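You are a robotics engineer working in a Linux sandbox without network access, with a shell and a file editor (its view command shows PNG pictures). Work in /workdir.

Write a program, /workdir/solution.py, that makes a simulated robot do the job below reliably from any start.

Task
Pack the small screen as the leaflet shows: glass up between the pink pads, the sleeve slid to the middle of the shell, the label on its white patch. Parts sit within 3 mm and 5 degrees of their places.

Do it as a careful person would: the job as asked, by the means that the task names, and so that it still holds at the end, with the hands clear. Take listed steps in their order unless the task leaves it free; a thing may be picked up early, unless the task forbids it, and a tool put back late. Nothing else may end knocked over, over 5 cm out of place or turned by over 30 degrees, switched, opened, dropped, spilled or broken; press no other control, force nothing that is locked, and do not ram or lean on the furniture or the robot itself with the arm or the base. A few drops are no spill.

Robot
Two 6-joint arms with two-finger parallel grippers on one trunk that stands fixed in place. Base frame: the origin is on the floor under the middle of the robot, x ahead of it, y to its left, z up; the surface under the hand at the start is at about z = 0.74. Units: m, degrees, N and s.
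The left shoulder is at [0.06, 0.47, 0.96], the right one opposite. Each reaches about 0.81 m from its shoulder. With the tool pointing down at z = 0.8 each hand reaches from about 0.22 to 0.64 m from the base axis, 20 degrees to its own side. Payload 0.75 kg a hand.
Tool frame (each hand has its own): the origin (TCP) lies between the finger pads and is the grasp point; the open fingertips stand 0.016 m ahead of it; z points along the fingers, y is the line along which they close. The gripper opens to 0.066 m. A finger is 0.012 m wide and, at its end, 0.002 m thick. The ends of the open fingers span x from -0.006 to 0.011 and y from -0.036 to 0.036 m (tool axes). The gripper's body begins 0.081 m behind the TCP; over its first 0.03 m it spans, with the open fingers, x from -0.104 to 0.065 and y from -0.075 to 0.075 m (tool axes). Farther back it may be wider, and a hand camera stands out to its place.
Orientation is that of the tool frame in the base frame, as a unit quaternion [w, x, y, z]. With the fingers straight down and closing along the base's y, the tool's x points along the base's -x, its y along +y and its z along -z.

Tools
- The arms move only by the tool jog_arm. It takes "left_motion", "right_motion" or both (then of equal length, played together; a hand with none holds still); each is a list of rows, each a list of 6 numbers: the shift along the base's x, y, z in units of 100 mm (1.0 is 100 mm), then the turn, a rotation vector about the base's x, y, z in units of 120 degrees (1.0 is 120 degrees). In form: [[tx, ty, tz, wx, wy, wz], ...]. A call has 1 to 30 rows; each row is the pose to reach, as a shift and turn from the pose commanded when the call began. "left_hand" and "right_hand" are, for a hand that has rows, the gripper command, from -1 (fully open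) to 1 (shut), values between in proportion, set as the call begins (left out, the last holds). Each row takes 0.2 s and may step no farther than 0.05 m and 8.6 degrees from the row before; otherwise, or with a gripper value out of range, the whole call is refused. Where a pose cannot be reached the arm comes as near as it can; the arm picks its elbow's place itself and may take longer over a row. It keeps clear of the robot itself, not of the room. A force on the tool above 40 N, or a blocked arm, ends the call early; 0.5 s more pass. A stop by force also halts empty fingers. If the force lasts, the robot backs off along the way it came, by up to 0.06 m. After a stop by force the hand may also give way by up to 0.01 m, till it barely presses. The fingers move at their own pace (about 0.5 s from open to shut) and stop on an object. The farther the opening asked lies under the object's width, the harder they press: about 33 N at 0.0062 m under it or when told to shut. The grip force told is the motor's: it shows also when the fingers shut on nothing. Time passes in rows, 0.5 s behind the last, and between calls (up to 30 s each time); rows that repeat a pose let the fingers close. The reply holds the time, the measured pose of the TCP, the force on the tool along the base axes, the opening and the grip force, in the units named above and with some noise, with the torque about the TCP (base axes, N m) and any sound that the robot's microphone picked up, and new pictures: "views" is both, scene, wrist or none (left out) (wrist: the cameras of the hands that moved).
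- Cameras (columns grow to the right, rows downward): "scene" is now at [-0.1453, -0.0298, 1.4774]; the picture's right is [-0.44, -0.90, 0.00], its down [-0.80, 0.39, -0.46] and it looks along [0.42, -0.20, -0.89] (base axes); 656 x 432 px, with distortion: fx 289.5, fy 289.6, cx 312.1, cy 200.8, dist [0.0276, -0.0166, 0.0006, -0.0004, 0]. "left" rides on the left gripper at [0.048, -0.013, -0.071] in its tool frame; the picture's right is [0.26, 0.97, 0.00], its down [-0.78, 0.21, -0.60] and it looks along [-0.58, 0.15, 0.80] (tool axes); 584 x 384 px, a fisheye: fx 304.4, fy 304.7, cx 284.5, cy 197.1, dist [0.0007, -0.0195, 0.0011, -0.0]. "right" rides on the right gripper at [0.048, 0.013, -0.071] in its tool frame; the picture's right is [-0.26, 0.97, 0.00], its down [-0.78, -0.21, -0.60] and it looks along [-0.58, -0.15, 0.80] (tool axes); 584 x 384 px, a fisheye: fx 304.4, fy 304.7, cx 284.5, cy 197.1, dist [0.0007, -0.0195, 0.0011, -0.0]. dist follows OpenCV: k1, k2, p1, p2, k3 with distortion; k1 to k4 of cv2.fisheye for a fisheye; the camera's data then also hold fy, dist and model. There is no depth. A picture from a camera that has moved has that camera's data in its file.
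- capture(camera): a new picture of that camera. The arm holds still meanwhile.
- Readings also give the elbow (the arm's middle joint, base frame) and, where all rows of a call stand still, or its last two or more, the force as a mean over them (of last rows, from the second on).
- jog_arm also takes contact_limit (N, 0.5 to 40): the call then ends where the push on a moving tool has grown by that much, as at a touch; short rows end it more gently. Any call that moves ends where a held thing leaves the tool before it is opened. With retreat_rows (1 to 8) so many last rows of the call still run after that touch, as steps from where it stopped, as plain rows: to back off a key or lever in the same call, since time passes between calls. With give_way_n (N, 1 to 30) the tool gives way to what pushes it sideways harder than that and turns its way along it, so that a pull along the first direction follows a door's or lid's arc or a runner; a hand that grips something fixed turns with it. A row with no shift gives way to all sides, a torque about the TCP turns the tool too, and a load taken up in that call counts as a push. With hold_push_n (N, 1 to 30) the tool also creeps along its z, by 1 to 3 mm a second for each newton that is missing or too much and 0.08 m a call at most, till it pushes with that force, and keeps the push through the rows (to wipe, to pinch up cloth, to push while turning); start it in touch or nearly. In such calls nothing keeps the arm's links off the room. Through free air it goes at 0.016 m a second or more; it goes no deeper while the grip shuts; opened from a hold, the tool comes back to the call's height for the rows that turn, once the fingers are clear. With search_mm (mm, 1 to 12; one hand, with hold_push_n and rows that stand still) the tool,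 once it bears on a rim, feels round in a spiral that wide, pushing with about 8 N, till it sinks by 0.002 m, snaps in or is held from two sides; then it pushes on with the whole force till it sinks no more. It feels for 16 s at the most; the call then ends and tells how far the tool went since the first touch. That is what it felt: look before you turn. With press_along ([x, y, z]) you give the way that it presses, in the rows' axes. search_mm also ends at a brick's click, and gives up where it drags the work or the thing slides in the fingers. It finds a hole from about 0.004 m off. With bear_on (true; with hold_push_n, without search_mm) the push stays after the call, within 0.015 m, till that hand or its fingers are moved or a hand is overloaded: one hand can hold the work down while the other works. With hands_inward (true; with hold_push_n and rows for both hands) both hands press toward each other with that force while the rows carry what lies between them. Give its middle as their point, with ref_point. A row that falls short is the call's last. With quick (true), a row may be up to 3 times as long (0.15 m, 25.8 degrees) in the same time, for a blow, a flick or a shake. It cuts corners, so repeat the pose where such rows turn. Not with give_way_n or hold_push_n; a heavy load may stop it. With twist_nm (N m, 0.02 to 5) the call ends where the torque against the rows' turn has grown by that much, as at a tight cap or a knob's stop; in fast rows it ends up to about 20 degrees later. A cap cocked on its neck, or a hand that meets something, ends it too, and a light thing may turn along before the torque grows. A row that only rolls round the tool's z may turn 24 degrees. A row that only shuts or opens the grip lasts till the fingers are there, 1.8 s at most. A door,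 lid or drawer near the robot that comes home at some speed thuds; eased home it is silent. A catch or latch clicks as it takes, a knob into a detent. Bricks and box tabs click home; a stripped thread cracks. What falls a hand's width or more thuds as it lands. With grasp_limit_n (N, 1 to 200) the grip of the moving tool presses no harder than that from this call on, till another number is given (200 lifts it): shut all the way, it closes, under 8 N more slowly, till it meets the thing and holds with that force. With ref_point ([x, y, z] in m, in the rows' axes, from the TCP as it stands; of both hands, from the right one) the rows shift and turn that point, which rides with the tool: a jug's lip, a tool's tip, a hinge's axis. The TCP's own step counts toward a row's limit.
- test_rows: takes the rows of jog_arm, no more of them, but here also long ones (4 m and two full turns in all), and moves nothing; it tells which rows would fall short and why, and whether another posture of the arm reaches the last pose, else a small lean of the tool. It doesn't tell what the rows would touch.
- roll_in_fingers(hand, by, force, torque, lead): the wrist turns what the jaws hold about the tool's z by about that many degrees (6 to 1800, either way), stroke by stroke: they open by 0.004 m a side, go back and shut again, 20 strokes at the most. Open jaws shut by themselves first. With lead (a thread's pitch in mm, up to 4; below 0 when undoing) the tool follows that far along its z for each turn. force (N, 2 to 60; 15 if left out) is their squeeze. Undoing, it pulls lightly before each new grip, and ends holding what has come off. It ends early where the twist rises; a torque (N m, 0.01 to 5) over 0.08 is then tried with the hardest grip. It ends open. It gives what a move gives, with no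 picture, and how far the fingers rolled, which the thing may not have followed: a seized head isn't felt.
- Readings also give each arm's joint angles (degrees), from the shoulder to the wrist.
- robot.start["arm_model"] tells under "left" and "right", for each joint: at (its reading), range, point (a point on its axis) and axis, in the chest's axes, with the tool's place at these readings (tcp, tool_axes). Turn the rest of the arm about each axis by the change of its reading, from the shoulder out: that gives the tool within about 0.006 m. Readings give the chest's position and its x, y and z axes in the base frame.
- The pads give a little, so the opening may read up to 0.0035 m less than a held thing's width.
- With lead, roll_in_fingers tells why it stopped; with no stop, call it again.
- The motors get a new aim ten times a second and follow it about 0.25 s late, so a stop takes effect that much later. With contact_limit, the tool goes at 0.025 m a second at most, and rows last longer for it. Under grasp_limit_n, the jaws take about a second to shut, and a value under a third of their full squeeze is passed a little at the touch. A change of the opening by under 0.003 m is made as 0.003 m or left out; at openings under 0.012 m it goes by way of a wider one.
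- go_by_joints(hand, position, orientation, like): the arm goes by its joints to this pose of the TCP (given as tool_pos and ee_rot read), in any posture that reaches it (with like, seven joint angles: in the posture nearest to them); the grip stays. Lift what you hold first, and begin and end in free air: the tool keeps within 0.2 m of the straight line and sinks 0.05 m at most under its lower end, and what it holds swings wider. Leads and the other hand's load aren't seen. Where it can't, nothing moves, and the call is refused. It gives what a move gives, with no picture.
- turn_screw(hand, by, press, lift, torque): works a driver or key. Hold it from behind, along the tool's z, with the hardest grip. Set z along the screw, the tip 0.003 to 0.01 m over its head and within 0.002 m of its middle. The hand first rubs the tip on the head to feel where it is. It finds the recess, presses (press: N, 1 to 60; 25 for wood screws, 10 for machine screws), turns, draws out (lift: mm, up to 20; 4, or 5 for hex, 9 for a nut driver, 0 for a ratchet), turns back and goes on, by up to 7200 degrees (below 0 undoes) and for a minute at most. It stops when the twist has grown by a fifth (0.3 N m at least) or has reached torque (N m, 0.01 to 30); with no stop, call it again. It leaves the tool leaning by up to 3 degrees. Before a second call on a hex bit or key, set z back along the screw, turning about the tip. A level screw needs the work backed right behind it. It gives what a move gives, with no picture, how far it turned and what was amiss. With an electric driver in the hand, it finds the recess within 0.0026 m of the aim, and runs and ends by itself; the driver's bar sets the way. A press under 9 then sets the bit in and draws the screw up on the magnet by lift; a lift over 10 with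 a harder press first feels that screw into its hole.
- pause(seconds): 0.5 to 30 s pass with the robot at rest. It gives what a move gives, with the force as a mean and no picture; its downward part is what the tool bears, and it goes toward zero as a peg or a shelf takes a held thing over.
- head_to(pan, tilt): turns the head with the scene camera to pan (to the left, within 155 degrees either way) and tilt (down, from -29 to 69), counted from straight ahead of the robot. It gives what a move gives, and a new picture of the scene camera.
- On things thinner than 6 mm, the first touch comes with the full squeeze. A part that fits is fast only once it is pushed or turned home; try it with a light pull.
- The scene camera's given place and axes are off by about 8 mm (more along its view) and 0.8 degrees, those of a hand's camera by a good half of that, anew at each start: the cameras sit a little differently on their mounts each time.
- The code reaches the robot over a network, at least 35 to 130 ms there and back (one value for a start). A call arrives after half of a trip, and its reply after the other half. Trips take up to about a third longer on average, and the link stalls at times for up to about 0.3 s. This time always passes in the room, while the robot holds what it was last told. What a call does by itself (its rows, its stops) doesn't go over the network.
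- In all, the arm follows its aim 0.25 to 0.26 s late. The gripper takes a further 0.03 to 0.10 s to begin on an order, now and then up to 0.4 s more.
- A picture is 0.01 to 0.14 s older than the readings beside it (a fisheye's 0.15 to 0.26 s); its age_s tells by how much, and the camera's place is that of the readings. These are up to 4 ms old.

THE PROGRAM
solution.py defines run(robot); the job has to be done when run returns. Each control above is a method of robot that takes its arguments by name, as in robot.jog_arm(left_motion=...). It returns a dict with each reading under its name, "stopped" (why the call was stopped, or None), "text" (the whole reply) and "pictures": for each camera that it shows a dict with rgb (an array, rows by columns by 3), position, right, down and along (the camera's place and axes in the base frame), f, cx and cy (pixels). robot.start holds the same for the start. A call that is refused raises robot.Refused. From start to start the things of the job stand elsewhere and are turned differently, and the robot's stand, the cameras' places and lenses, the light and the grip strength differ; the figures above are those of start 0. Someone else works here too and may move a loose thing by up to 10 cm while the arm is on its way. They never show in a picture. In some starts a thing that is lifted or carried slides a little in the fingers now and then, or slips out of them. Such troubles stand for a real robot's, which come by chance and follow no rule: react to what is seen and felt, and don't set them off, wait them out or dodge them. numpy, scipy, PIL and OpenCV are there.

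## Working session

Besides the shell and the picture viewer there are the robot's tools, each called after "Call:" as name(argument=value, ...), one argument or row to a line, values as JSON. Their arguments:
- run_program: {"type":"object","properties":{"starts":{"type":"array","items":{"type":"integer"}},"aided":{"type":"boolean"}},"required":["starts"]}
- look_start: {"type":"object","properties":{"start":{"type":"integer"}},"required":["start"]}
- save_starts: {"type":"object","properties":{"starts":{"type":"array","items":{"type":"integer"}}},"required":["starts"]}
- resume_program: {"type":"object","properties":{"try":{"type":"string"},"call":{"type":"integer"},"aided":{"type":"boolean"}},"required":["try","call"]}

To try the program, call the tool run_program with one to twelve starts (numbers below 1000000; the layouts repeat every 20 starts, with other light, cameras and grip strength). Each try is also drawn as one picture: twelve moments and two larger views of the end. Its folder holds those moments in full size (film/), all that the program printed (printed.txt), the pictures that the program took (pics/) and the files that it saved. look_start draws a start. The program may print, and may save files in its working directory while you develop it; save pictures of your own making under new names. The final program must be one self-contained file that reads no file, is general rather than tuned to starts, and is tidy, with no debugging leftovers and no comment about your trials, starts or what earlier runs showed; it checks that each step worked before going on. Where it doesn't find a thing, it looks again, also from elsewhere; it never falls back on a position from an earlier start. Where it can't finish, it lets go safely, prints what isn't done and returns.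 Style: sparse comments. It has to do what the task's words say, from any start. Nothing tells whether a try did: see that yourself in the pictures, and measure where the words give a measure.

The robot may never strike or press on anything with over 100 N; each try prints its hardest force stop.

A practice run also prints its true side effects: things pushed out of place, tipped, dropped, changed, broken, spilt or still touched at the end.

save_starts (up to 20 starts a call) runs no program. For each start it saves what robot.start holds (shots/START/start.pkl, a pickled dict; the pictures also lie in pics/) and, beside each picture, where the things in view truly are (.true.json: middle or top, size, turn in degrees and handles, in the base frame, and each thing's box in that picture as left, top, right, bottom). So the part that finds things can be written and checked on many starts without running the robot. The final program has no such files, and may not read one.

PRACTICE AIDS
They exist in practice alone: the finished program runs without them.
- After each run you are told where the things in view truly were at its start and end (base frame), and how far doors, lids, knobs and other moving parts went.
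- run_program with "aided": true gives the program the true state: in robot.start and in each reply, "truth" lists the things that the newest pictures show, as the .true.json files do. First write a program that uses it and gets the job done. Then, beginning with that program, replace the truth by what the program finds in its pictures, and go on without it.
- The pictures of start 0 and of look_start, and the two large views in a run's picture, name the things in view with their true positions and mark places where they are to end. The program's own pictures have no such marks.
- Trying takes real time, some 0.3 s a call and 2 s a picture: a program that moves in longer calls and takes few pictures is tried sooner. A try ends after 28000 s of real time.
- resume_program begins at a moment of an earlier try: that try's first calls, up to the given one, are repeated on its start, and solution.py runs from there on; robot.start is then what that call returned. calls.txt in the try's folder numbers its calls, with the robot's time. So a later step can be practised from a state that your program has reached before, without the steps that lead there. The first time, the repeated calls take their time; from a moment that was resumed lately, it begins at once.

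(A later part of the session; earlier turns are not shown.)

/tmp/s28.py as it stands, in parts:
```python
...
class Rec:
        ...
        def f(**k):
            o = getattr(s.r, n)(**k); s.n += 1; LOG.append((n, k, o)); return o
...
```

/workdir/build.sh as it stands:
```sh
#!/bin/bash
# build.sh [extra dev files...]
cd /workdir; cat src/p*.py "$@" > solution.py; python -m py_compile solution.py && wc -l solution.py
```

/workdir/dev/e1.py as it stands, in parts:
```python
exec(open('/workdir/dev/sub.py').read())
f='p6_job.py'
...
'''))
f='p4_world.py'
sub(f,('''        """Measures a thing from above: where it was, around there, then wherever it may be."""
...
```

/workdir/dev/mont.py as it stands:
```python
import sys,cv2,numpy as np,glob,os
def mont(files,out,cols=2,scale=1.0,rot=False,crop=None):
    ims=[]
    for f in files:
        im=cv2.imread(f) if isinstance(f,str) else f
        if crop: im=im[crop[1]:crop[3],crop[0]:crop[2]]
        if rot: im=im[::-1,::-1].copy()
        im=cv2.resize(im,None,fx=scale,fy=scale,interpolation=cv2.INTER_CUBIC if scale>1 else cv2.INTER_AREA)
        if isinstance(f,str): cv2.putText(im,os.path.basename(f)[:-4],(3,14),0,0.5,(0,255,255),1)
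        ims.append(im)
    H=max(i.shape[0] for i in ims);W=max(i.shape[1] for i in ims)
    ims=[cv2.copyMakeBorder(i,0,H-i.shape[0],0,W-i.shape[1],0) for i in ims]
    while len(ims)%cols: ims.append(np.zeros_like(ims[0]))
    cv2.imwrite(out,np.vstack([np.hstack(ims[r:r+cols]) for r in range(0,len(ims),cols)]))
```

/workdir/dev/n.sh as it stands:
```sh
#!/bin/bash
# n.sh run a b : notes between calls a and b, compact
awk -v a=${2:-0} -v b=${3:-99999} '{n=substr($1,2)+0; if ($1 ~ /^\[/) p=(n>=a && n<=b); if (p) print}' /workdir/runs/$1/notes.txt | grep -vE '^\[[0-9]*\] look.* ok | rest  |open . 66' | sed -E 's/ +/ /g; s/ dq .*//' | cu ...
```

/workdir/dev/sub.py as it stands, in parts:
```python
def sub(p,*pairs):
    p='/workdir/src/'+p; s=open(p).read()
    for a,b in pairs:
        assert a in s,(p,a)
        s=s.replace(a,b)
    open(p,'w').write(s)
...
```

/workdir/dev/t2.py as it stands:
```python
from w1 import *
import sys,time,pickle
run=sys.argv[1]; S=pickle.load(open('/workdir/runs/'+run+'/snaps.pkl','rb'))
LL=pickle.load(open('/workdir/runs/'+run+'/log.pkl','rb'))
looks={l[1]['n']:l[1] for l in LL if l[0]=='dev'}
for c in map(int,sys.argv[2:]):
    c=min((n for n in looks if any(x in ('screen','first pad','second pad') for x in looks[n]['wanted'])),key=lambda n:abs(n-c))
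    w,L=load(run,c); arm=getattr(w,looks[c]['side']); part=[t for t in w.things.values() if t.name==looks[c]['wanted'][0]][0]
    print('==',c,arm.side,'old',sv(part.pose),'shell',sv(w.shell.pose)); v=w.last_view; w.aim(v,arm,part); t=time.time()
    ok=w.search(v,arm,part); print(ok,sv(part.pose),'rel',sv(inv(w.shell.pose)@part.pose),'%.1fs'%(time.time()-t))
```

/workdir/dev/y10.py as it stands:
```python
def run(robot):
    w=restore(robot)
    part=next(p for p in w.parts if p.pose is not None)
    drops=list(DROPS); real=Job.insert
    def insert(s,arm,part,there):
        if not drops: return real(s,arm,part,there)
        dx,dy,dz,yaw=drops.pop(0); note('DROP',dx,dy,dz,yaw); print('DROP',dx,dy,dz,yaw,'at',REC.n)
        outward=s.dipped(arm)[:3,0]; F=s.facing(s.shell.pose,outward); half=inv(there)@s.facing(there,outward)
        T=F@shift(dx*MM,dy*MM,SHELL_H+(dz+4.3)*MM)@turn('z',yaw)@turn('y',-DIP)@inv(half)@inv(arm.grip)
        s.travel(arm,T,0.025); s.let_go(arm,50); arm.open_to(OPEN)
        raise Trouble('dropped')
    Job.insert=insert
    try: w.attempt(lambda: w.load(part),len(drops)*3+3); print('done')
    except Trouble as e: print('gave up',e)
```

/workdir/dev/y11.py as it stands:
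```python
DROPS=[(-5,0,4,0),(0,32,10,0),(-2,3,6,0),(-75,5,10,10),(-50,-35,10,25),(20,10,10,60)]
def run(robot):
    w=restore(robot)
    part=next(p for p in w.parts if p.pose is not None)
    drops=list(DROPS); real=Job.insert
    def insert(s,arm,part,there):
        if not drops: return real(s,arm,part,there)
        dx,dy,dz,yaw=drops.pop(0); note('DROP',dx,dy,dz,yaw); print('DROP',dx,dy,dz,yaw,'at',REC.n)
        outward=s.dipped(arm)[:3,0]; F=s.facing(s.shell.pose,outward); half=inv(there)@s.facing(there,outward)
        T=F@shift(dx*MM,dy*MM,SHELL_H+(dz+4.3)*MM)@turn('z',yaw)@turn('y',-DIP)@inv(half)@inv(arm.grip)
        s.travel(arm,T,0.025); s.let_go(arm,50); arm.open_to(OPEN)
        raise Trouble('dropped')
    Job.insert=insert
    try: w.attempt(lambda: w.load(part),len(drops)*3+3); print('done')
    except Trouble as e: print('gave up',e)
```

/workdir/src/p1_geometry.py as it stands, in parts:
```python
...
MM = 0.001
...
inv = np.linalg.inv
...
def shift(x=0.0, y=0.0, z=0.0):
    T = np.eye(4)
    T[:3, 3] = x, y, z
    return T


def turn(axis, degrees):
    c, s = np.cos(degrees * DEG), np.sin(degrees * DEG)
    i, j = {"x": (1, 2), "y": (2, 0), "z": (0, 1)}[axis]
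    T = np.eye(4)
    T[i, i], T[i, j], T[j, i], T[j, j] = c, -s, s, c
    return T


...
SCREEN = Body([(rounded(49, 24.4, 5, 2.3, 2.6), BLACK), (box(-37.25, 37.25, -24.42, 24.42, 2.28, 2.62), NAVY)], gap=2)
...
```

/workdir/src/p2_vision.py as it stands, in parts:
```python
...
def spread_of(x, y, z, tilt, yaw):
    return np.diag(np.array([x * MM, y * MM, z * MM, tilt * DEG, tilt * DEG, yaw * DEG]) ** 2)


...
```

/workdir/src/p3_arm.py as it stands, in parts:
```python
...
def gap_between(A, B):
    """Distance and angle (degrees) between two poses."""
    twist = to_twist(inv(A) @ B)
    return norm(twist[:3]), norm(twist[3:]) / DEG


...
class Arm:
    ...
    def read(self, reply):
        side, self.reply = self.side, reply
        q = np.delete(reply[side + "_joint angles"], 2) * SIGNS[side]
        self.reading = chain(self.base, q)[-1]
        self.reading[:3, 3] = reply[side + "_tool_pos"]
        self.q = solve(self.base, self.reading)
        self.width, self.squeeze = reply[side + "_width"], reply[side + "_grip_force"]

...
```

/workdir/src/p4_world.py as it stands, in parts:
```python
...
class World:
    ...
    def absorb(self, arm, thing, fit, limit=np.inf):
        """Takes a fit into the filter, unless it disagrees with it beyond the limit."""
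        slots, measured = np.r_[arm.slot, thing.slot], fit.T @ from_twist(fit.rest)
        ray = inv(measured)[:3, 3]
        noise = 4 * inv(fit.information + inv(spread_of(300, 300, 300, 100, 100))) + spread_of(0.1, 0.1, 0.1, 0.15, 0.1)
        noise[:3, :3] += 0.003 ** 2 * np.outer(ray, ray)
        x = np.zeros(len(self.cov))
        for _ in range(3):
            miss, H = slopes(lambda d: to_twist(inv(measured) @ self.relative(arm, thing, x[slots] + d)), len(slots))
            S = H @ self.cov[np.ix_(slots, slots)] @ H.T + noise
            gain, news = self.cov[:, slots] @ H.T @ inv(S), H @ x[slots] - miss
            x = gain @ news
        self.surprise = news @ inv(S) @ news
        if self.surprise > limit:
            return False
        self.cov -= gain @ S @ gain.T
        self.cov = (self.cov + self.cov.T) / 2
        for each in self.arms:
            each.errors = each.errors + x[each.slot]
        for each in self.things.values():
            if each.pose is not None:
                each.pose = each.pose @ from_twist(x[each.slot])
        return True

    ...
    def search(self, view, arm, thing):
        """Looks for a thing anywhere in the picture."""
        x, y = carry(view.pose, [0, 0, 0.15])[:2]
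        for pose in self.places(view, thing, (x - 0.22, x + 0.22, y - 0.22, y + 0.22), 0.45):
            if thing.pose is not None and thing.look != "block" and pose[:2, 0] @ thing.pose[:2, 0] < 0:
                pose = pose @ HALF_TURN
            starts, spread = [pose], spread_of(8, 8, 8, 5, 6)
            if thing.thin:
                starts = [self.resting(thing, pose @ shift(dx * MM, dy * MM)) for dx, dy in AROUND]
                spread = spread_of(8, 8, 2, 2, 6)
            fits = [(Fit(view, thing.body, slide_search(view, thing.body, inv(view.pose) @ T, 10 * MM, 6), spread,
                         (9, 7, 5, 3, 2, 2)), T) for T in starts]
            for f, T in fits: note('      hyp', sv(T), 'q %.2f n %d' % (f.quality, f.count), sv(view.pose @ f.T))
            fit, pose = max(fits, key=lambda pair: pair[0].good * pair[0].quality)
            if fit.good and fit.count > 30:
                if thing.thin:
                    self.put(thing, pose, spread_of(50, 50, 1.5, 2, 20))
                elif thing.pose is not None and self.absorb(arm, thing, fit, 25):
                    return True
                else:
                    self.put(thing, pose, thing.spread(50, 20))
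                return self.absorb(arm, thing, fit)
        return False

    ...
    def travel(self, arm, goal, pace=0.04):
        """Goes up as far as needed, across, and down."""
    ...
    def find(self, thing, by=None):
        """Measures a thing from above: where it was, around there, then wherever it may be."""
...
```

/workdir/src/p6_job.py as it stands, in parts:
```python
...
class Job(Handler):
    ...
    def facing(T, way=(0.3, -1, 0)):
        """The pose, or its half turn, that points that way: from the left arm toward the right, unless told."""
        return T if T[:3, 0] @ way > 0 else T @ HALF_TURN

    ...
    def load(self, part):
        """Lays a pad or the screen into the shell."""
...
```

```bash
cd /workdir/dev; ./n.sh 063_start53 150 900 | grep -E "DROP|TROUBLE|aside|plan|sink|open . (0|46)|MISSING|seat| load|settle . [12][0-9]" | cut -c1-112 | awk '{n=substr($1,2)+0; if (n<470 || n>585) print}' | head -100
```

```text
[150] sink l 1 off 0.6 moved (1.7 1.2 2.5 | -0.2 0.4 0.1)
[152] open l 0.0 -> 48.3 f 8.0 moved [ 1.27 -0.1 -0.04]
[155] load screen q 0.88 n 231 inn (1.2 0.0 0.4 | 0.0 -0.2 -0.1) grip (-4.1 -0.1 -2.4 | 179.5 -0.3 179.8)
[155] DROP -5 0 4 0
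[159] TROUBLE dropped
[169] seat screen share 0.88 0.00/11 1.00/6 1.00/12 0.84/9 1.00/6 1.00/12
[169] aside left 0.5 (-3.0 0.0 -2.5 | 180.0 0.0 180.0) (0.0 0.0 9.5 | 0.0 0.0 0.0) shell
[178] sink l 2 off -0.7 moved (1.0 -0.0 3.4 | -0.0 0.4 -0.0)
[180] open l 0.0 -> 48.3 f 8.3 moved [ 1.14 -1.75 1.05]
[188] plan left (-3.0 0.0 1.8 | 180.0 0.0 180.0) (-0.6 88.8 -0.8 | 1.6 0.0 8.9)
[200] sink l 2 off 0.1 moved (1.1 -0.2 3.0 | 0.1 0.4 -0.0)
[203] open l 0.0 -> 48.3 f 8.6 moved [-0.26 0.73 0.22]
[206] load screen q 0.97 n 255 inn (0.3 0.0 0.4 | -0.5 -0.2 0.1) grip (-3.5 -0.0 0.3 | 179.5 -0.7 179.8)
[206] DROP 0 32 10 0
[209] TROUBLE dropped
[219] seat screen share 0.08 1.00/12 1.00/6 1.00/12 0.00/9 1.00/7 0.00/12
[224] aside left 0.5 (-3.0 0.0 0.4 | 180.0 0.0 180.0) (-0.8 39.7 8.8 | -22.5 0.0 0.1) screen
[239] sink l 4 off 0.8 moved (0.6 0.2 1.9 | 0.0 0.2 0.3)
[242] open l 0.0 -> 47.8 f 8.8 moved [-0.23 -0.16 -0.07]
[249] plan left (-3.0 0.0 0.4 | 180.0 0.0 180.0) (-1.0 115.2 -0.4 | 1.3 0.0 10.9)
[262] sink l 4 off -0.4 moved (-0.3 -0.4 3.8 | 0.1 -0.0 -0.0)
[265] open l 0.0 -> 48.3 f 8.4 moved [-0.45 -1.06 0.39]
[268] load screen q 0.97 n 236 inn (0.2 0.0 0.5 | -0.3 -0.1 0.1) grip (-0.3 -0.0 -0.2 | -180.0 -0.0 179.9)
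[268] DROP -2 3 6 0
[271] TROUBLE dropped
[282] seat screen share 0.91 1.00/11 1.00/6 1.00/12 0.00/9 1.00/6 0.49/12
[282] aside left 0.5 (-3.0 0.0 -2.5 | 180.0 0.0 180.0) (0.0 0.0 9.5 | -0.0 0.0 -0.0) shell
[295] sink l 3 off -0.9 moved (1.1 0.6 2.9 | -0.2 0.2 0.1)
[297] open l 0.0 -> 48.3 f 8.3 moved [-0.6 0.93 0.44]
[306] plan left (-3.0 0.0 1.8 | 180.0 0.0 180.0) (9.0 89.9 -1.3 | 2.0 -0.1 8.6)
[317] sink l 3 off -1.9 moved (0.7 0.1 4.2 | -0.0 0.2 -0.0)
[320] open l 0.0 -> 48.3 f 8.5 moved [ 0.31 -0.44 0.4 ]
[323] load screen q 0.98 n 245 inn (0.2 0.0 0.5 | -0.6 -0.2 -0.0) grip (-2.0 -0.0 -0.2 | 179.5 -0.3 179.9)
[323] DROP -75 5 10 10
[326] TROUBLE dropped
[336] seat screen share 0.14 0.25/11 1.00/6 1.00/12 0.45/9 1.00/6 1.00/12
[339] plan left (-3.0 0.0 -2.5 | 180.0 0.0 180.0) (-76.1 7.2 13.4 | -0.1 -0.1 10.8)
[351] sink l 4 off -0.4 moved (-2.2 -0.3 3.7 | 0.1 -0.6 -0.0)
[353] open l 0.0 -> 48.3 f 9.0 moved [-0.91 0.8 -0.75]
[356] load screen q 0.97 n 230 inn (-0.3 0.0 0.1 | -0.0 -0.1 0.0) grip (0.1 -0.0 -3.8 | -179.7 0.2 180.0)
[356] DROP -50 -35 10 25
[358] TROUBLE dropped
[368] seat screen share 0.00 1.00/11 1.00/6 1.00/12 1.00/9 1.00/6 1.00/12
[374] aside right 0.35 (35.0 -0.0 0.4 | 180.0 0.0 -0.0) (-36.2 -58.0 -0.9 | 1.5 -0.4 0.5) screen
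[386] sink r 3 off 0.6 moved (0.1 0.9 2.7 | -0.0 -0.2 0.1)
[389] open r 0.0 -> 48.3 f 8.4 moved [-1.01 -0.41 0.07]
[400] plan left (-3.0 0.0 0.4 | 180.0 0.0 180.0) (6.7 91.4 -0.6 | 1.7 -0.0 8.5)
[408] sink l 1 off 0.2 moved (2.3 -0.7 4.2 | 0.1 0.6 -0.0)
[411] open l 0.0 -> 48.3 f 8.4 moved [-0.02 -0.72 0.03]
[414] load screen q 0.96 n 252 inn (0.3 0.0 0.2 | -0.6 -0.2 0.2) grip (-3.0 -0.0 -0.1 | 179.5 -0.6 179.8)
[414] DROP 20 10 10 60
[418] TROUBLE dropped
[429] seat screen share 0.56 1.00/11 1.00/6 1.00/12 1.00/10 1.00/7 0.25/12
[434] aside left 0.5 (-3.0 0.0 -1.0 | 180.0 0.0 180.0) (17.7 14.1 8.3 | -1.6 -4.2 60.1) screen
[439] TROUBLE the screen is not where it was
[449] seat screen share 0.56 1.00/11 1.00/6 1.00/12 1.00/9 1.00/7 0.24/12
[454] aside left 0.5 (-3.0 0.0 -1.0 | 180.0 0.0 180.0) (17.9 14.1 8.4 | -1.9 -4.7 60.0) screen
[459] TROUBLE the screen is not where it was
[468] seat screen share 0.55 1.00/11 1.00/6 1.00/12 1.00/9 1.00/6 0.26/12
[586] seat screen share 0.56 1.00/11 1.00/6 1.00/12 1.00/9 1.00/7 0.24/12
[591] plan left (-3.0 0.0 -1.0 | 180.0 0.0 180.0) (18.0 12.4 12.7 | -1.0 -0.9 60.5)
[609] sink l 4 off 0.4 moved (-0.0 -0.7 4.3 | 0.2 0.1 -0.1)
[612] open l 0.0 -> 48.3 f 8.6 moved [ 0.42 -0.08 1.08]
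[615] load screen q 0.91 n 241 inn (0.0 -0.1 0.4 | 0.1 0.2 -0.2) grip (-2.0 0.1 0.1 | -179.7 0.3 -179.7)
[618] load screen q 0.98 n 245 inn (0.0 0.1 -0.2 | -0.2 -0.2 -0.0) grip (-2.0 -0.0 0.2 | -179.9 0.1 -179.6)
[621] load screen q 0.98 n 244 inn (-0.0 0.0 0.0 | 0.1 0.0 0.0) grip (-2.0 -0.0 0.2 | -179.8 0.1 -179.6)
[624] load screen q 0.97 n 241 inn (0.0 -0.1 0.2 | 0.1 0.3 0.2) grip (-2.0 0.1 0.1 | -179.7 0.3 -179.8)
[635] settle l 11 off (-0.0 -0.4 0.0 | -0.2 0.4 0.4)
[637] load screen q 0.98 n 241 inn (0.0 0.0 -0.1 | 0.1 -0.1 -0.0) grip (-2.0 0.0 0.1 | -179.7 0.3 -179.8)
[648] settle l 11 off (0.4 0.2 0.9 | -0.4 -0.0 -0.3)
[652] sink l 4 off 1.0 moved (4.2 -0.6 8.4 | 0.2 1.0 -0.1)
[659] seat screen share 0.95 1.00/12 1.00/12 1.00/12 1.00/12 1.00/12 1.00/12
```

```bash
cd /workdir/dev; ./n.sh 063_start53 418 440 | cut -c1-130; python show.py 063_start53 422 434 439 s=1.6 c=3 crop=160,100,430,384
```

```text
[418] TROUBLE dropped
[423] hyp (335.5 -32.9 754.1 | -0.0 -0.0 0.0) q 0.96 n 477 (336.9 -34.7 753.1 | -0.4 0.1 -2.9)
[423] hyp (339.5 -32.9 754.1 | -9.7 -4.8 0.0) q 0.96 n 477 (336.8 -34.7 753.2 | -1.0 0.2 -2.9)
[423] hyp (331.5 -32.9 754.1 | -0.0 -0.0 0.0) q 0.96 n 477 (336.9 -34.7 753.1 | -0.4 0.1 -2.9)
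[423] hyp (335.5 -28.9 754.1 | -0.0 -0.0 0.0) q 0.96 n 477 (336.9 -34.7 753.1 | -0.4 0.1 -2.9)
[423] hyp (335.5 -36.9 754.1 | -0.0 -0.0 0.0) q 0.95 n 477 (336.9 -34.7 753.1 | -0.4 0.1 -2.9)
[423] l screen q 0.96 n 477 d 225 chi 0.4 inn (1.4 -1.8 -1.0 | -0.4 0.1 -2.9) (336.8 -34.7 753.4 | -0.4 0.1 -2.9)
[426] l screen q 0.89 n 431 d 213 chi 64.7 inn (2.7 1.1 -5.2 | -0.7 -3.1 -0.5) REJECTED
[426] l shell q 0.92 n 79 d 209 chi 3.0 inn (-0.1 -1.3 1.3 | -1.0 0.2 0.0) (318.4 -24.0 740.1 | 0.0 -0.0 -63.5)
[429] l shell q 0.97 n 66 d 150 chi 0.8 inn (-0.2 -0.4 0.1 | -0.4 -0.1 -0.0) (318.3 -23.9 740.1 | 0.0 -0.0 -63.5)
[429] seat screen share 0.56 1.00/11 1.00/6 1.00/12 1.00/10 1.00/7 0.25/12
[434] r shell q 0.86 n 91 d 212 chi 2.7 inn (-0.3 -0.6 -0.1 | 0.1 -0.5 0.4) (318.3 -23.9 740.1 | 0.0 -0.0 -63.4)
[434] r screen q 0.81 n 418 d 213 chi 83.5 inn (2.3 1.1 -6.6 | -0.9 -4.6 -0.4) REJECTED
[434] hyp (336.0 -31.2 753.6 | -8.7 -4.7 0.0) q 0.73 n 314 (338.8 -33.1 746.2 | -12.8 -2.4 -1.3)
[434] hyp (340.0 -31.2 753.9 | -9.0 -4.8 -0.0) q 0.73 n 314 (338.8 -33.1 746.1 | -12.7 -2.4 -1.3)
[434] hyp (332.0 -31.2 754.1 | -0.0 -0.0 0.0) q 0.81 n 369 (339.5 -33.4 746.4 | -1.6 -4.7 -3.2)
[434] hyp (336.0 -27.2 752.3 | 4.0 -8.0 0.0) q 0.80 n 254 (340.1 -33.1 744.2 | -1.7 -7.0 -3.7)
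[434] hyp (336.0 -35.2 754.1 | -0.0 -0.0 0.0) q 0.80 n 371 (339.5 -33.4 746.5 | -1.6 -4.7 -3.2)
[434] r screen q 0.81 n 369 d 213 chi 25.4 inn (7.5 -2.3 -7.8 | -1.6 -4.8 -3.2) (338.8 -33.4 748.4 | -1.6 -4.2 -3.2)
[434] aside left 0.5 (-3.0 0.0 -1.0 | 180.0 0.0 180.0) (17.7 14.1 8.3 | -1.6 -4.2 60.1) screen
[439] l shell q 0.99 n 68 d 143 chi 1.3 inn (0.1 0.3 0.2 | 0.2 -0.4 0.1) (318.4 -23.9 740.1 | 0.0 -0.0 -63.3)
[439] hyp (342.4 -31.2 754.1 | -9.7 -4.8 0.0) q 0.60 n 332 (338.3 -32.7 750.7 | 2.3 -1.6 0.0)
[439] hyp (346.4 -31.2 754.1 | -0.0 -0.0 -0.0) q 0.53 n 317 (338.2 -32.7 750.5 | 3.4 -2.2 -0.4)
[439] hyp (338.4 -31.2 753.8 | -9.3 -4.6 -0.0) q 0.59 n 309 (338.3 -32.7 750.8 | 3.1 -1.7 0.0)
[439] hyp (342.4 -27.2 753.5 | -8.9 -4.4 0.0) q 0.54 n 313 (338.2 -32.7 750.8 | 3.3 -1.8 -0.1)
[439] hyp (342.4 -35.2 754.1 | -0.0 -0.0 -0.0) q 0.52 n 316 (338.2 -32.7 750.6 | 3.4 -2.2 -0.4)
[439] hyp (302.4 -28.7 754.1 | -0.0 -0.0 0.0) q 0.64 n 187 (304.8 -32.6 753.2 | -0.2 7.8 -0.7)
[439] hyp (306.4 -28.7 754.1 | -0.0 -0.0 -0.0) q 0.66 n 199 (308.9 -32.6 752.6 | -0.3 7.7 -0.7)
[439] hyp (298.4 -28.7 753.3 | -4.1 8.1 0.0) q 0.64 n 197 (304.2 -32.6 754.4 | -3.7 8.6 -0.5)
[439] hyp (302.4 -24.7 753.6 | 18.3 -2.8 0.0) q 0.72 n 220 (311.1 -33.4 754.8 | 16.7 7.4 -0.9)
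[439] hyp (302.4 -32.7 754.1 | -0.0 -0.0 0.0) q 0.65 n 189 (304.8 -32.6 753.1 | -0.1 7.8 -0.7)
[439] l screen q 0.72 n 220 d 127 chi 20.6 inn (8.0 -8.0 3.2 | -2.8 10.0 -4.1) (332.1 -33.7 752.3 | 18.3 6.1 -1.2)
[439] TROUBLE the screen is not where it was
[423, 434, 439]
```

View /workdir/v/a.png

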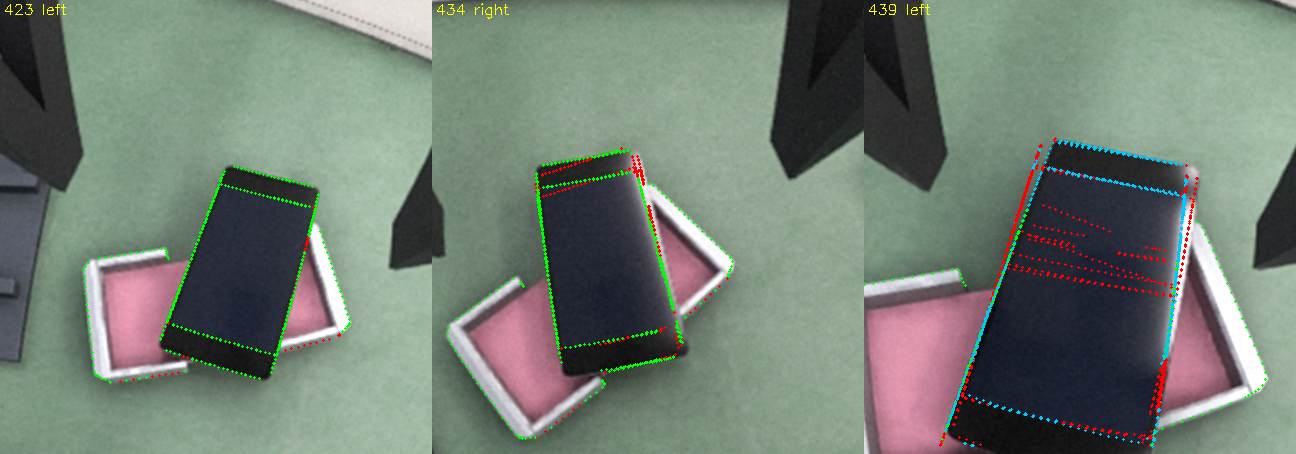

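```bash
cd /workdir/runs; grep -hE "^\[[0-9]+\] +[lr] screen" 04*/notes.txt 05[0-6]*/notes.txt | sed -E 's/ +/ /g' | python3 -c "
import sys,re,numpy as np
R=[]
for l in sys.stdin:
    m=re.search(r'q ([\d.]+) n (\d+) d (\d+) chi ([\d.]+) inn \(([-\d. ]+)\|([-\d. ]+)\) (.*)',l)
    if m and int(m[3])<160: R.append([float(m[1]),float(m[4]),*map(float,m[5].split()),*map(float,m[6].split()),'REJ' in l])
R=np.array(R); print(len(R)); print(np.percentile(R,[0,2,10,50,90,98,100],axis=0).round(2))
"; grep -hE "load screen" 04*/notes.txt 05[0-6]*/notes.txt | sed -E 's/ +/ /g' | python3 -c "
import sys,re,numpy as np
R=[]
for l in sys.stdin:
    m=re.search(r'q ([\d.]+) n (\d+) inn \(([-\d. ]+)\|([-\d. ]+)\) (.*)',l)
    R.append([float(m[1]),*map(float,m[3].split()),*map(float,m[4].split()),'FAIL' in l])
R=np.array(R); print(len(R)); print(np.percentile(R,[0,2,10,50,90,98,100],axis=0).round(2))
"; grep -HE "load screen" 04*/notes.txt 05[0-6]*/notes.txt | sed -E 's/ +/ /g' | awk '{q=$5; z=$11; if (q<0.8 || z>1.5 || z<-1.5) print}' | cut -c1-150 | head -20
```

```text
46
[[ 7.600e-01  2.000e-01 -6.000e-01 -3.100e+00 -1.420e+01 -7.000e-01
  -7.800e+00 -2.000e-01  0.000e+00]
 [ 7.900e-01  2.900e-01 -5.100e-01 -2.290e+00 -2.230e+00 -6.100e-01
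  -1.410e+00 -1.100e-01  0.000e+00]
 [ 8.600e-01  4.500e-01 -3.000e-01 -2.000e-01 -2.500e-01 -3.500e-01
  -4.000e-01 -1.000e-01  0.000e+00]
 [ 9.100e-01  1.100e+00  0.000e+00  5.000e-02  5.000e-02 -1.000e-01
  -1.000e-01  0.000e+00  0.000e+00]
 [ 9.400e-01  3.250e+00  5.500e-01  4.000e-01  4.000e-01  3.000e-01
   3.000e-01  1.500e-01  0.000e+00]
 [ 9.500e-01  5.280e+01  1.660e+00  5.600e-01  1.400e+00  7.000e-01
   5.000e-01  1.810e+00  1.000e-01]
 [ 9.600e-01  4.857e+02  7.600e+00  1.100e+00  3.200e+00  2.500e+00
   5.000e-01  1.900e+00  1.000e+00]]
80
[[ 0.48 -1.7  -0.5  -5.5  -0.6  -0.8  -0.4   0.  ]
 [ 0.6  -0.74 -0.34 -0.43 -0.4  -0.34 -0.3   0.  ]
 [ 0.86 -0.32 -0.2  -0.1  -0.2  -0.1  -0.11  0.  ]
 [ 0.92  0.    0.    0.1   0.1   0.    0.    0.  ]
 [ 0.97  0.11  0.1   0.5   0.3   0.5   0.3   0.  ]
 [ 0.97  0.74  0.1   0.74  0.5   2.26  0.4   0.  ]
 [ 0.97  1.    0.3   0.9   0.7   3.5   0.7   0.  ]]
041_start26/notes.txt:[125] load screen q 0.69 n 226 inn (-0.0 -0.4 0.4 | 0.7 0.5 0.3) grip (-2.4 0.5 -3.3 | -179.1 0.9 179.6)
041_start31/notes.txt:[148] load screen q 0.59 n 206 inn (-0.3 -0.3 0.4 | -0.4 2.9 0.2) grip (-4.5 0.3 -1.6 | 179.6 12.5 179.8)
043_start41/notes.txt:[175] load screen q 0.95 n 264 inn (-0.3 -0.0 -5.5 | 0.3 3.5 -0.2) grip (-3.1 0.0 1.7 | 179.9 3.4 179.9)
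043_start51/notes.txt:[186] load screen q 0.48 n 189 inn (-0.0 0.0 0.1 | -0.2 -0.0 -0.0) grip (-7.9 0.1 -3.9 | 179.3 9.2 -179.9)
043_start51/notes.txt:[208] load screen q 0.67 n 246 inn (-0.0 -0.0 0.0 | -0.0 0.1 0.0) grip (-7.9 0.1 -4.0 | 179.3 9.2 -179.9)
056_start48/notes.txt:[138] load screen q 0.61 n 239 inn (-0.1 -0.5 0.9 | 0.5 1.2 0.7) grip (-3.7 0.6 -4.8 | -179.8 0.3 179.3)
056_start48/notes.txt:[151] load screen q 0.61 n 251 inn (-0.1 -0.2 0.4 | 0.2 1.8 0.3) grip (-3.5 0.8 -5.3 | -179.6 2.1 179.0)
```

```bash
cd /workdir/dev; python show.py 056_start48 138 151 s=0.9 c=2 crop=120,60,480,384 o=c1; python show.py 041_start26 125 s=0.9 c=1 crop=120,60,480,384 o=c2;  python show.py 041_start31 148 s=0.9 c=1 crop=120,60,480,384 o=c3; python show.py 043_start51 186 208 s=0.9 c=2 crop=120,60,480,384 o=c4; python show.py 043_start41 172 175 s=0.9 c=2 crop=120,60,480,384 o=c5; python -c "
import cv2,numpy as np
r=lambda n: cv2.imread('/workdir/v/c%d.png'%n)
cv2.imwrite('/workdir/v/a.png',np.vstack([np.hstack([r(1),r(2),r(3)]),np.hstack([r(4),r(5)])]))"
```

```text
[138, 151]
[125]
[148]
[186, 208]
[171, 175]
```

View /workdir/v/a.png

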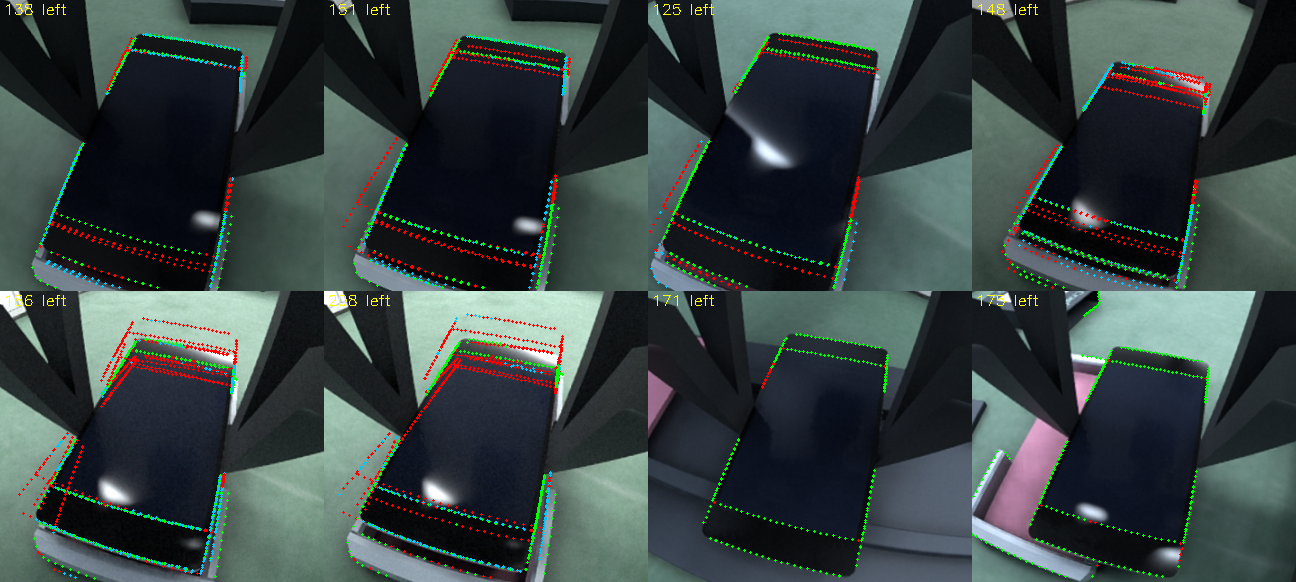

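```bash
cd /workdir/dev; cat > e.py <<'EOF'
exec(open('/workdir/dev/sub.py').read())
sub('p4_world.py',
('''        noise = 4 * inv(fit.information + inv(spread_of(300, 300, 300, 100, 100))) + spread_of(0.1, 0.1, 0.1, 0.15, 0.1)
        noise[:3, :3] += 0.003 ** 2 * np.outer(ray, ray)
''','''        # Glare on the glass can shift one of the screen's edges.
        depth, tilt = (0.015, 2) if thing.kind is SCREEN else (0.003, 0.15)
        noise = 4 * inv(fit.information + inv(spread_of(300, 300, 300, 100, 100))) + spread_of(0.1, 0.1, 0.1, tilt, 0.1)
        noise[:3, :3] += depth ** 2 * np.outer(ray, ray)
'''),
('''            fit, pose = max(fits, key=lambda pair: pair[0].good * pair[0].quality)
''','''            fit, pose = max(fits, key=lambda f: f[0].good * f[0].quality - gap_between(f[1], view.pose @ f[0].T)[1] / 200)
'''))
EOF
python e.py; python t2.py 063_start53 423 434 439 211 328 360| grep -v hyp;  python t2.py 062_start53 163 349 510 | grep -v hyp
(echo "DROPS=[(20,10,10,60),(-5,0,4,0),(0,32,10,0),(-2,3,6,0),(-60,0,10,0),(0,-55,10,0)]"; cat y10.py) > y11.py; python -c "
import pickle; print(sorted(pickle.load(open('/workdir/runs/056_start47/snaps.pkl','rb')))[:30])"; ./n.sh 056_start47 0 260 | grep -E "seat|open . 46"
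```

```text
== 423 left old (336.8 -34.7 753.4 | -0.4 0.1 -2.9) shell (318.6 -24.0 740.1 | 0.0 -0.0 -63.4)
True (336.6 -34.7 753.9 | -0.2 0.1 -2.9) rel (17.7 11.3 13.8 | -0.2 0.1 60.6) 1.1s
== 434 right old (338.8 -33.4 748.4 | -1.6 -4.2 -3.2) shell (318.3 -23.9 740.1 | 0.0 -0.0 -63.4)
True (337.1 -33.3 752.2 | -4.1 -5.3 -3.1) rel (16.8 12.6 12.1 | -4.1 -5.3 60.2) 1.1s
== 439 left old (332.1 -33.7 752.3 | 18.3 6.1 -1.2) shell (318.4 -23.9 740.1 | 0.0 -0.0 -63.4)
True (331.3 -33.7 752.3 | 18.2 2.7 -2.3) rel (14.5 7.2 12.2 | 18.2 2.7 61.1) 2.4s
== 213 left old (354.3 -7.6 748.4 | -22.7 0.1 -62.0) shell (319.7 -26.7 740.1 | 0.0 -0.0 -62.2)
True (354.1 -7.6 749.1 | -22.7 0.1 -62.0) rel (-0.9 39.2 9.0 | -22.7 0.1 0.2) 1.1s
== 330 left old (288.0 45.5 753.7 | -0.5 0.5 -51.3) shell (317.9 -24.6 740.1 | 0.0 -0.0 -62.1)
True (287.9 45.5 754.0 | -0.3 0.2 -51.3) rel (-76.0 6.2 13.9 | -0.3 0.3 10.8) 1.3s
== 362 left old (249.2 -19.1 739.1 | 2.0 -1.2 -62.5) shell (317.3 -24.8 740.1 | 0.0 -0.0 -62.2)
True (249.0 -19.1 739.8 | 1.1 -0.7 -62.5) rel (-37.0 -57.8 -0.3 | 1.1 -0.7 -0.3) 1.4s
== 162 left old (284.5 -45.2 749.7 | 23.3 1.5 -62.6) shell (318.9 -28.7 740.0 | 0.0 -0.0 -62.7)
True (284.6 -45.2 749.6 | 24.1 0.8 -62.8) rel (-1.1 -38.0 9.6 | 24.1 0.8 -0.2) 1.4s
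== 348 left old (348.0 -8.6 748.5 | -12.2 -0.6 -63.3) shell (318.0 -25.6 740.1 | -0.0 -0.0 -63.0)
True (350.7 -7.3 749.6 | -24.1 0.0 -63.0) rel (-1.5 37.4 9.5 | -24.1 0.0 0.0) 1.1s
== 509 left old (331.5 -18.9 750.9 | 13.5 -0.2 -63.2) shell (318.2 -25.5 740.1 | -0.0 -0.0 -63.0)
True (331.2 -18.9 751.5 | 13.1 -0.2 -63.2) rel (0.0 14.5 11.4 | 13.1 -0.1 -0.2) 1.4s
[27, 33, 36, 41, 46, 49, 55, 59, 73, 84, 87, 92, 95, 110, 158, 163, 166, 171, 174, 185, 215, 218, 221, 224, 227, 240, 267, 273, 277, 281]
[101] open l 46.0 -> 45.2 f 1.6 moved [-0.13 0.68 -0.76]
[158] seat first pad share 1.00 1.00/12 1.00/12 1.00/12 1.00/8 1.00/12 1.00/12
[215] seat screen share 1.00 1.00/12 1.00/12 1.00/12 1.00/12 1.00/12 1.00/12
[233] open l 46.0 -> 46.0 f 0.0 moved [-0.27 -0.83 -0.11]
```

```bash
cd /workdir/dev; python res.py 056_start47 218 y11.py
```

```text
1964 solution.py
```

Call:
resume_program(
  try="056_start47",
  call=218,
)

```text
start 47: the program ran to its end; ended at 619 s after 194 calls; force stops 0; side effects: none; picture: runs/064_start47/film.png
truly, at the start (base frame, m): moulded screen shell middle [0.358, 0.054, 0.747], turned 158.0 degrees; foam pad middle [0.374, 0.223, 0.756], turned -4.0 degrees; small phone screen middle [0.381, 0.318, 0.756], turned -4.0 degrees; foam pad middle [0.388, 0.412, 0.756], turned -4.0 degrees; card sleeve middle [0.335, -0.092, 0.749], turned 146.0 degrees; sleeve label middle [0.463, -0.233, 0.785], turned 38.0 degrees; ribbed pad rest middle [0.381, 0.318, 0.747], turned -94.0 degrees; sleeve leaflet middle [0.593, 0.11, 0.873], turned -95.0 degrees; label block middle [0.484, -0.216, 0.762], turned -52.0 degrees
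truly, at the end (base frame, m): moulded screen shell middle [0.278, 0.049, 0.747], turned -72.0 degrees; foam pad middle [0.278, 0.048, 0.744], turned -72.0 degrees; small phone screen middle [0.278, 0.049, 0.748], turned 108.0 degrees; foam pad middle [0.278, 0.049, 0.751], turned 108.0 degrees; card sleeve middle [0.335, -0.092, 0.749], turned 146.0 degrees; sleeve label middle [0.463, -0.233, 0.785], turned 38.0 degrees; ribbed pad rest middle [0.381, 0.318, 0.747], turned -94.0 degrees; sleeve leaflet middle [0.593, 0.11, 0.873], turned -95.0 degrees; label block middle [0.484, -0.216, 0.762], turned -52.0 degrees
DROP 20 10 10 60 at 238
TROUBLE dropped
DROP -5 0 4 0 at 280
TROUBLE dropped
DROP 0 32 10 0 at 335
TROUBLE dropped
DROP -2 3 6 0 at 395
TROUBLE dropped
done
```

```bash
cd /workdir/dev; python - <<'EOF'
s=open('y10.py').read()
s=s.replace("dx,dy,dz,yaw=drops.pop(0);","dx,dy,dz,yaw,*rest=drops.pop(0);").replace("        s.travel(arm,T,0.025)","        if rest: T=HOME[0]@shift(dx*MM,dy*MM,dz*MM)@turn('z',yaw)@inv(arm.grip)\n        s.travel(arm,T,0.025)").replace("    drops=list(DROPS)","    w.find(part); HOME=[w.facing(part.pose,(1,0,0))]\n    drops=list(DROPS)")
open('y10.py','w').write(s)
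EOF
(echo "DROPS=[(0,-25,15,-20,1),(20,-55,15,-35,1),(0,-55,10,0),(-5,0,4,0),(-2,4,6,0),(0,20,9,0),(-60,0,10,0)]"; cat y10.py) > y11.py; ./n.sh 056_start55 0 200 | grep -E "seat|open . 46|first pad q" | head -5;  python -c "
import pickle; print(sorted(pickle.load(open('/workdir/runs/056_start55/snaps.pkl','rb')))[:20])"
```

```text
[82] l first pad q 1.00 n 197 d 215 chi 0.7 inn (-1.2 -1.5 4.4 | -0.7 0.1 -3.7) (311.5 70.9 754.3 | -0.7 0.1 2.4)
[86] l first pad q 1.00 n 200 d 147 chi 0.4 inn (-0.1 0.1 -0.1 | 0.2 -0.0 0.1) (311.1 71.0 754.3 | -0.5 0.1 2.4)
[89] l first pad q 1.00 n 148 d 121 chi 0.4 inn (-0.0 0.1 -0.1 | 0.1 -0.1 -0.0) (311.2 70.8 754.2 | -0.4 -0.0 2.4)
[94] open l 46.0 -> 44.9 f 1.7 moved [ 0.51 -0.53 0.41]
[97] load first pad q 1.00 n 117 inn (-0.1 -0.1 0.3 | -0.2 0.1 0.2) grip (-2.2 0.1 -2.0 | 179.8 0.1 179.9)
[28, 33, 37, 41, 45, 49, 52, 55, 69, 77, 82, 86, 89, 101, 126, 129, 133, 136, 139, 155]
```

```bash
cd /workdir/dev; python res.py 056_start55 77 y11.py
```

```text
1966 solution.py
```

Call:
resume_program(
  try="056_start55",
  call=77,
)

```text
start 55: the program ran to its end; ended at 2650 s after 1540 calls; force stops 0; side effects: none; picture: runs/065_start55/film.png
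truly, at the start (base frame, m): moulded screen shell middle [0.336, -0.073, 0.747], turned 44.0 degrees; foam pad middle [0.309, 0.073, 0.756], turned 3.0 degrees; small phone screen middle [0.304, 0.168, 0.756], turned 3.0 degrees; foam pad middle [0.298, 0.263, 0.756], turned 3.0 degrees; card sleeve middle [0.323, -0.203, 0.749], turned 16.0 degrees; sleeve label middle [0.458, -0.396, 0.785], turned 8.0 degrees; label block middle [0.485, -0.392, 0.762], turned -82.0 degrees; ribbed pad rest middle [0.304, 0.168, 0.747], turned -87.0 degrees; sleeve leaflet middle [0.628, -0.097, 0.873], turned -80.0 degrees
truly, at the end (base frame, m): moulded screen shell middle [0.295, -0.06, 0.747], turned -75.0 degrees; foam pad middle [0.296, -0.06, 0.744], turned 105.0 degrees; small phone screen middle [0.304, 0.168, 0.756], turned 3.0 degrees; foam pad middle [0.298, 0.262, 0.756], turned 3.0 degrees; card sleeve middle [0.323, -0.203, 0.749], turned 16.0 degrees; sleeve label middle [0.458, -0.396, 0.785], turned 8.0 degrees; label block middle [0.485, -0.392, 0.762], turned -82.0 degrees; ribbed pad rest middle [0.303, 0.168, 0.747], turned -87.0 degrees; sealed ampelvo carton middle [0.773, 0.52, 0.791], turned -88.0 degrees; sealed ampelvo carton middle [0.767, 0.385, 0.791], turned -93.0 degrees
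DROP 0 -25 15 -20 at 110
TROUBLE dropped
DROP 20 -55 15 -35 at 144
TROUBLE dropped
TROUBLE the first pad has slipped
TROUBLE the left arm was stopped: stopped in row 4 (left hand): the held thing left the tool; the 
DROP 0 -55 10 0 at 251
TROUBLE the left arm was stopped: out of reach
DROP -5 0 4 0 at 300
TROUBLE dropped
DROP -2 4 6 0 at 340
TROUBLE dropped
TROUBLE the first pad has slipped
DROP 0 20 9 0 at 432
TROUBLE dropped
TROUBLE the shell is nowhere to be seen
TROUBLE the shell is nowhere to be seen
TROUBLE the shell is nowhere to be seen
TROUBLE the shell is nowhere to be seen
TROUBLE the shell is nowhere to be seen
TROUBLE the shell is nowhere to be seen
TROUBLE the shell is nowhere to be seen
TROUBLE the shell is nowhere to be seen
TROUBLE the shell is nowhere to be seen
TROUBLE the shell is nowhere to be seen
TROUBLE the shell is nowhere to be seen
TROUBLE the shell is nowhere to be seen
TROUBLE the shell is nowhere to be seen
TROUBLE the shell is nowhere to be seen
TROUBLE the shell is nowhere to be seen
gave up the shell is nowhere to be seen
```

```bash
cd /workdir/dev; ./n.sh 065_start55 100 520 | grep -E "DROP|TROUBLE|aside|plan|sink|open . (0|46)|MISSING|seat| load|settle . [12][0-9]" | cut -c1-118 | head -80
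```

```text
[105] sink l 4 off -0.6 moved (-0.3 -0.1 3.3 | 0.0 -0.2 0.1)
[107] open l 46.0 -> 44.9 f 1.7 moved [-0.05 -0.06 0.39]
[110] load first pad q 1.00 n 121 inn (-0.1 -0.1 0.1 | 0.0 -0.2 0.1) grip (-2.9 0.1 -2.7 | -179.9 -0.2 179.9)
[110] DROP 0 -25 15 -20
[112] TROUBLE dropped
[124] seat first pad share 0.00 1.00/10 0.00/0 1.00/12 1.00/12 1.00/12 1.00/12
[128] plan left (-3.0 0.0 -2.5 | 180.0 0.0 180.0) (-101.3 63.1 12.7 | 0.9 -0.6 58.3)
[139] sink l 3 off -0.3 moved (0.6 0.6 3.4 | -0.2 0.2 0.0)
[141] open l 46.0 -> 44.5 f 1.8 moved [ 0.19 0.37 -0.32]
[144] load first pad q 1.00 n 114 inn (-0.4 -0.1 0.5 | -0.4 0.1 0.0) grip (-1.4 0.1 -3.6 | 179.3 -0.2 179.9)
[144] DROP 20 -55 15 -35
[146] TROUBLE dropped
[160] seat first pad share 0.00 1.00/7 1.00/1 1.00/12 1.00/12 1.00/12 1.00/12
[163] plan left (-3.0 0.0 -2.5 | 180.0 0.0 180.0) (-67.8 74.9 11.7 | 10.7 7.8 44.4)
[174] sink l 4 off -2.1 moved (1.5 0.5 6.9 | -0.4 0.6 0.1)
[177] open l 46.0 -> 45.6 f 0.2 moved [6.67 4.64 1.59]
[180] load first pad q 0.80 n 112 inn (6.4 0.4 1.0 | 2.2 -7.6 -1.1) grip (-6.9 -0.7 -4.6 | -178.5 -7.9 -178.4)
[180] TROUBLE the first pad has slipped
[183] load first pad q 0.83 n 111 inn (-0.1 -0.1 -0.3 | 2.5 -0.2 -0.1) grip (-6.9 -0.8 -4.2 | -176.0 -8.2 -178.7)
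[189] sink l 4 off 3.4 moved (-0.5 -0.1 2.2 | -0.1 0.0 -0.0)
[202] seat first pad share 0.00 1.00/6 1.00/1 1.00/12 1.00/12 1.00/12 1.00/12
[205] plan left (-3.0 0.0 -2.5 | 180.0 0.0 180.0) (-67.0 75.7 11.7 | 10.7 7.6 44.6)
[215] sink l 1 off -0.6 moved (0.1 -0.3 3.0 | -0.0 0.1 0.0)
[218] open l 46.0 -> 46.6 f 2.9 moved [4.83 5.99 1.19]
[220] TROUBLE the left arm was stopped: stopped in row 4 (left hand): the held thing left the tool; the commanded pose
[232] seat first pad share 0.00 1.00/7 1.00/3 1.00/12 1.00/11 1.00/12 1.00/12
[235] plan left (-3.0 0.0 -2.5 | 180.0 0.0 180.0) (-70.9 76.7 12.5 | 11.6 8.3 44.7)
[246] sink l 4 off 1.0 moved (-0.5 -0.3 2.0 | -0.1 0.3 0.0)
[248] open l 46.0 -> 45.2 f 1.7 moved [ 0.94 -1.36 2.41]
[251] load first pad q 1.00 n 110 inn (-0.1 0.0 0.1 | -0.2 -0.3 0.2) grip (-0.9 -0.0 1.1 | 179.5 -0.6 179.8)
[251] DROP 0 -55 10 0
[256] TROUBLE the left arm was stopped: out of reach
[262] load first pad q 1.00 n 111 inn (-0.0 -0.0 0.0 | -0.1 0.0 -0.0) grip (-0.9 0.0 1.1 | 179.4 -0.6 179.8)
[268] sink l 3 off -0.5 moved (-0.3 -0.4 6.1 | -0.2 0.1 0.1)
[281] seat first pad share 0.00 1.00/7 1.00/2 1.00/12 1.00/11 1.00/12 1.00/12
[285] plan left (-3.0 0.0 -2.5 | 180.0 0.0 180.0) (-69.9 77.1 12.3 | 11.4 8.2 44.6)
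[294] sink l 2 off -1.1 moved (0.5 0.4 5.8 | -0.2 -0.0 0.1)
[297] open l 46.0 -> 45.9 f 1.0 moved [1.23 0.61 1.3 ]
[300] load first pad q 0.82 n 111 inn (4.4 0.5 0.1 | 1.9 -7.1 -2.5) grip (-7.5 -0.9 -3.5 | -178.4 -7.2 -177.5)
[300] DROP -5 0 4 0
[305] TROUBLE dropped
[318] seat first pad share 1.00 0.00/7 1.00/2 0.99/12 0.69/12 1.00/12 1.00/12
[323] plan left (-3.0 0.0 -0.3 | 180.0 10.0 180.0) (-2.9 2.4 3.7 | 1.2 3.9 -1.1)
[335] sink l 1 off 0.0 moved (1.4 0.1 3.1 | -0.0 0.4 0.0)
[337] open l 46.0 -> 44.5 f 1.6 moved [-0.12 0.36 0.99]
[340] load first pad q 0.99 n 110 inn (-0.0 0.1 0.5 | 0.1 -0.1 -0.2) grip (-3.3 -0.1 0.2 | -179.9 9.5 -179.9)
[340] DROP -2 4 6 0
[344] TROUBLE dropped
[356] seat first pad share 1.00 1.00/7 1.00/2 1.00/12 0.52/11 1.00/12 0.00/12
[361] plan left (-3.0 0.0 -2.5 | 180.0 0.0 180.0) (-2.8 0.8 10.3 | 11.0 -5.0 -0.7)
[379] sink l 4 off 2.8 moved (0.3 -0.6 1.6 | 0.1 0.1 0.1)
[382] open l 46.0 -> 46.2 f 0.1 moved [-0.58 -1.62 -0.27]
[385] load first pad q 0.49 n 96 inn (0.0 0.0 0.0 | 0.0 0.0 0.0) grip FAILED
[385] TROUBLE the first pad has slipped
[397] look left ['shell'] MISSING q 0.95 n 79 (260.7 -69.8 792.5 | -179.7 0.3 -179.8)
[401] look left ['shell'] MISSING q 0.91 n 80 (255.7 -81.9 812.1 | -179.7 0.1 -149.8)
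[404] look left ['shell'] MISSING q 0.95 n 66 (256.5 -57.6 808.2 | -179.9 0.2 150.5)
[408] look left ['shell'] MISSING q 0.94 n 71 (244.9 -54.0 840.5 | -180.0 -0.1 150.6)
[413] plan left (-3.0 0.0 -0.3 | 180.0 10.0 180.0) (-2.3 3.4 7.4 | -4.0 4.4 2.2)
[426] sink l 3 off 0.5 moved (0.5 0.3 2.8 | -0.0 0.0 -0.0)
[429] open l 46.0 -> 47.9 f 6.1 moved [1.16 0.41 0.3 ]
[432] load first pad q 0.97 n 115 inn (0.3 0.1 0.1 | 1.2 -0.4 -0.3) grip (-4.2 -0.2 -0.1 | -178.8 9.1 -179.9)
[432] DROP 0 20 9 0
[435] TROUBLE dropped
[444] look left ['shell'] MISSING q 0.25 n 88 (238.2 -73.8 858.1 | -179.4 0.5 180.0)
[447] look left ['shell'] MISSING q 0.27 n 93 (211.3 -62.0 921.6 | -179.6 -0.1 169.6)
[450] look left ['shell'] MISSING q 0.32 n 92 (235.4 -21.7 917.7 | 179.6 -0.3 129.9)
[455] look right ['shell'] MISSING q 0.18 n 90 (236.7 -71.7 850.5 | -179.7 -0.2 -179.7)
[458] look right ['shell'] MISSING q 0.34 n 92 (233.9 -120.8 919.0 | -179.6 -0.4 -129.7)
[463] look right ['shell'] MISSING q 0.71 n 89 (233.6 -22.4 921.1 | -179.7 -0.3 130.4)
[470] look right ['shell'] MISSING q 0.40 n 53 (188.1 -498.7 939.5 | -179.8 -0.3 -179.6)
[474] look right ['shell'] MISSING q 0.40 n 53 (189.7 -300.1 939.7 | -179.6 -0.4 -180.0)
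[477] look right ['shell'] MISSING q 0.40 n 53 (188.7 -101.9 941.0 | -179.8 -0.2 -179.5)
[481] look left ['shell'] MISSING q 0.40 n 53 (190.4 100.8 941.3 | 179.8 -0.3 -179.9)
[484] look left ['shell'] MISSING q 0.40 n 53 (190.2 297.7 940.2 | -179.9 0.1 179.9)
[487] look left ['shell'] MISSING q 0.22 n 129 (190.4 500.3 939.2 | 179.8 -0.3 179.8)
[491] look right ['shell'] MISSING q 0.22 n 129 (379.4 -502.3 939.5 | -179.8 -0.2 -179.8)
[494] look right ['shell'] MISSING q 0.22 n 129 (378.3 -301.7 941.0 | -179.8 -0.4 -179.6)
[498] look right ['shell'] MISSING q 0.00 n 0 (380.1 -99.7 938.9 | 179.9 -0.1 -179.5)
[502] look left ['shell'] MISSING q 0.00 n 0 (380.1 101.6 941.1 | -180.0 0.1 179.8)
```

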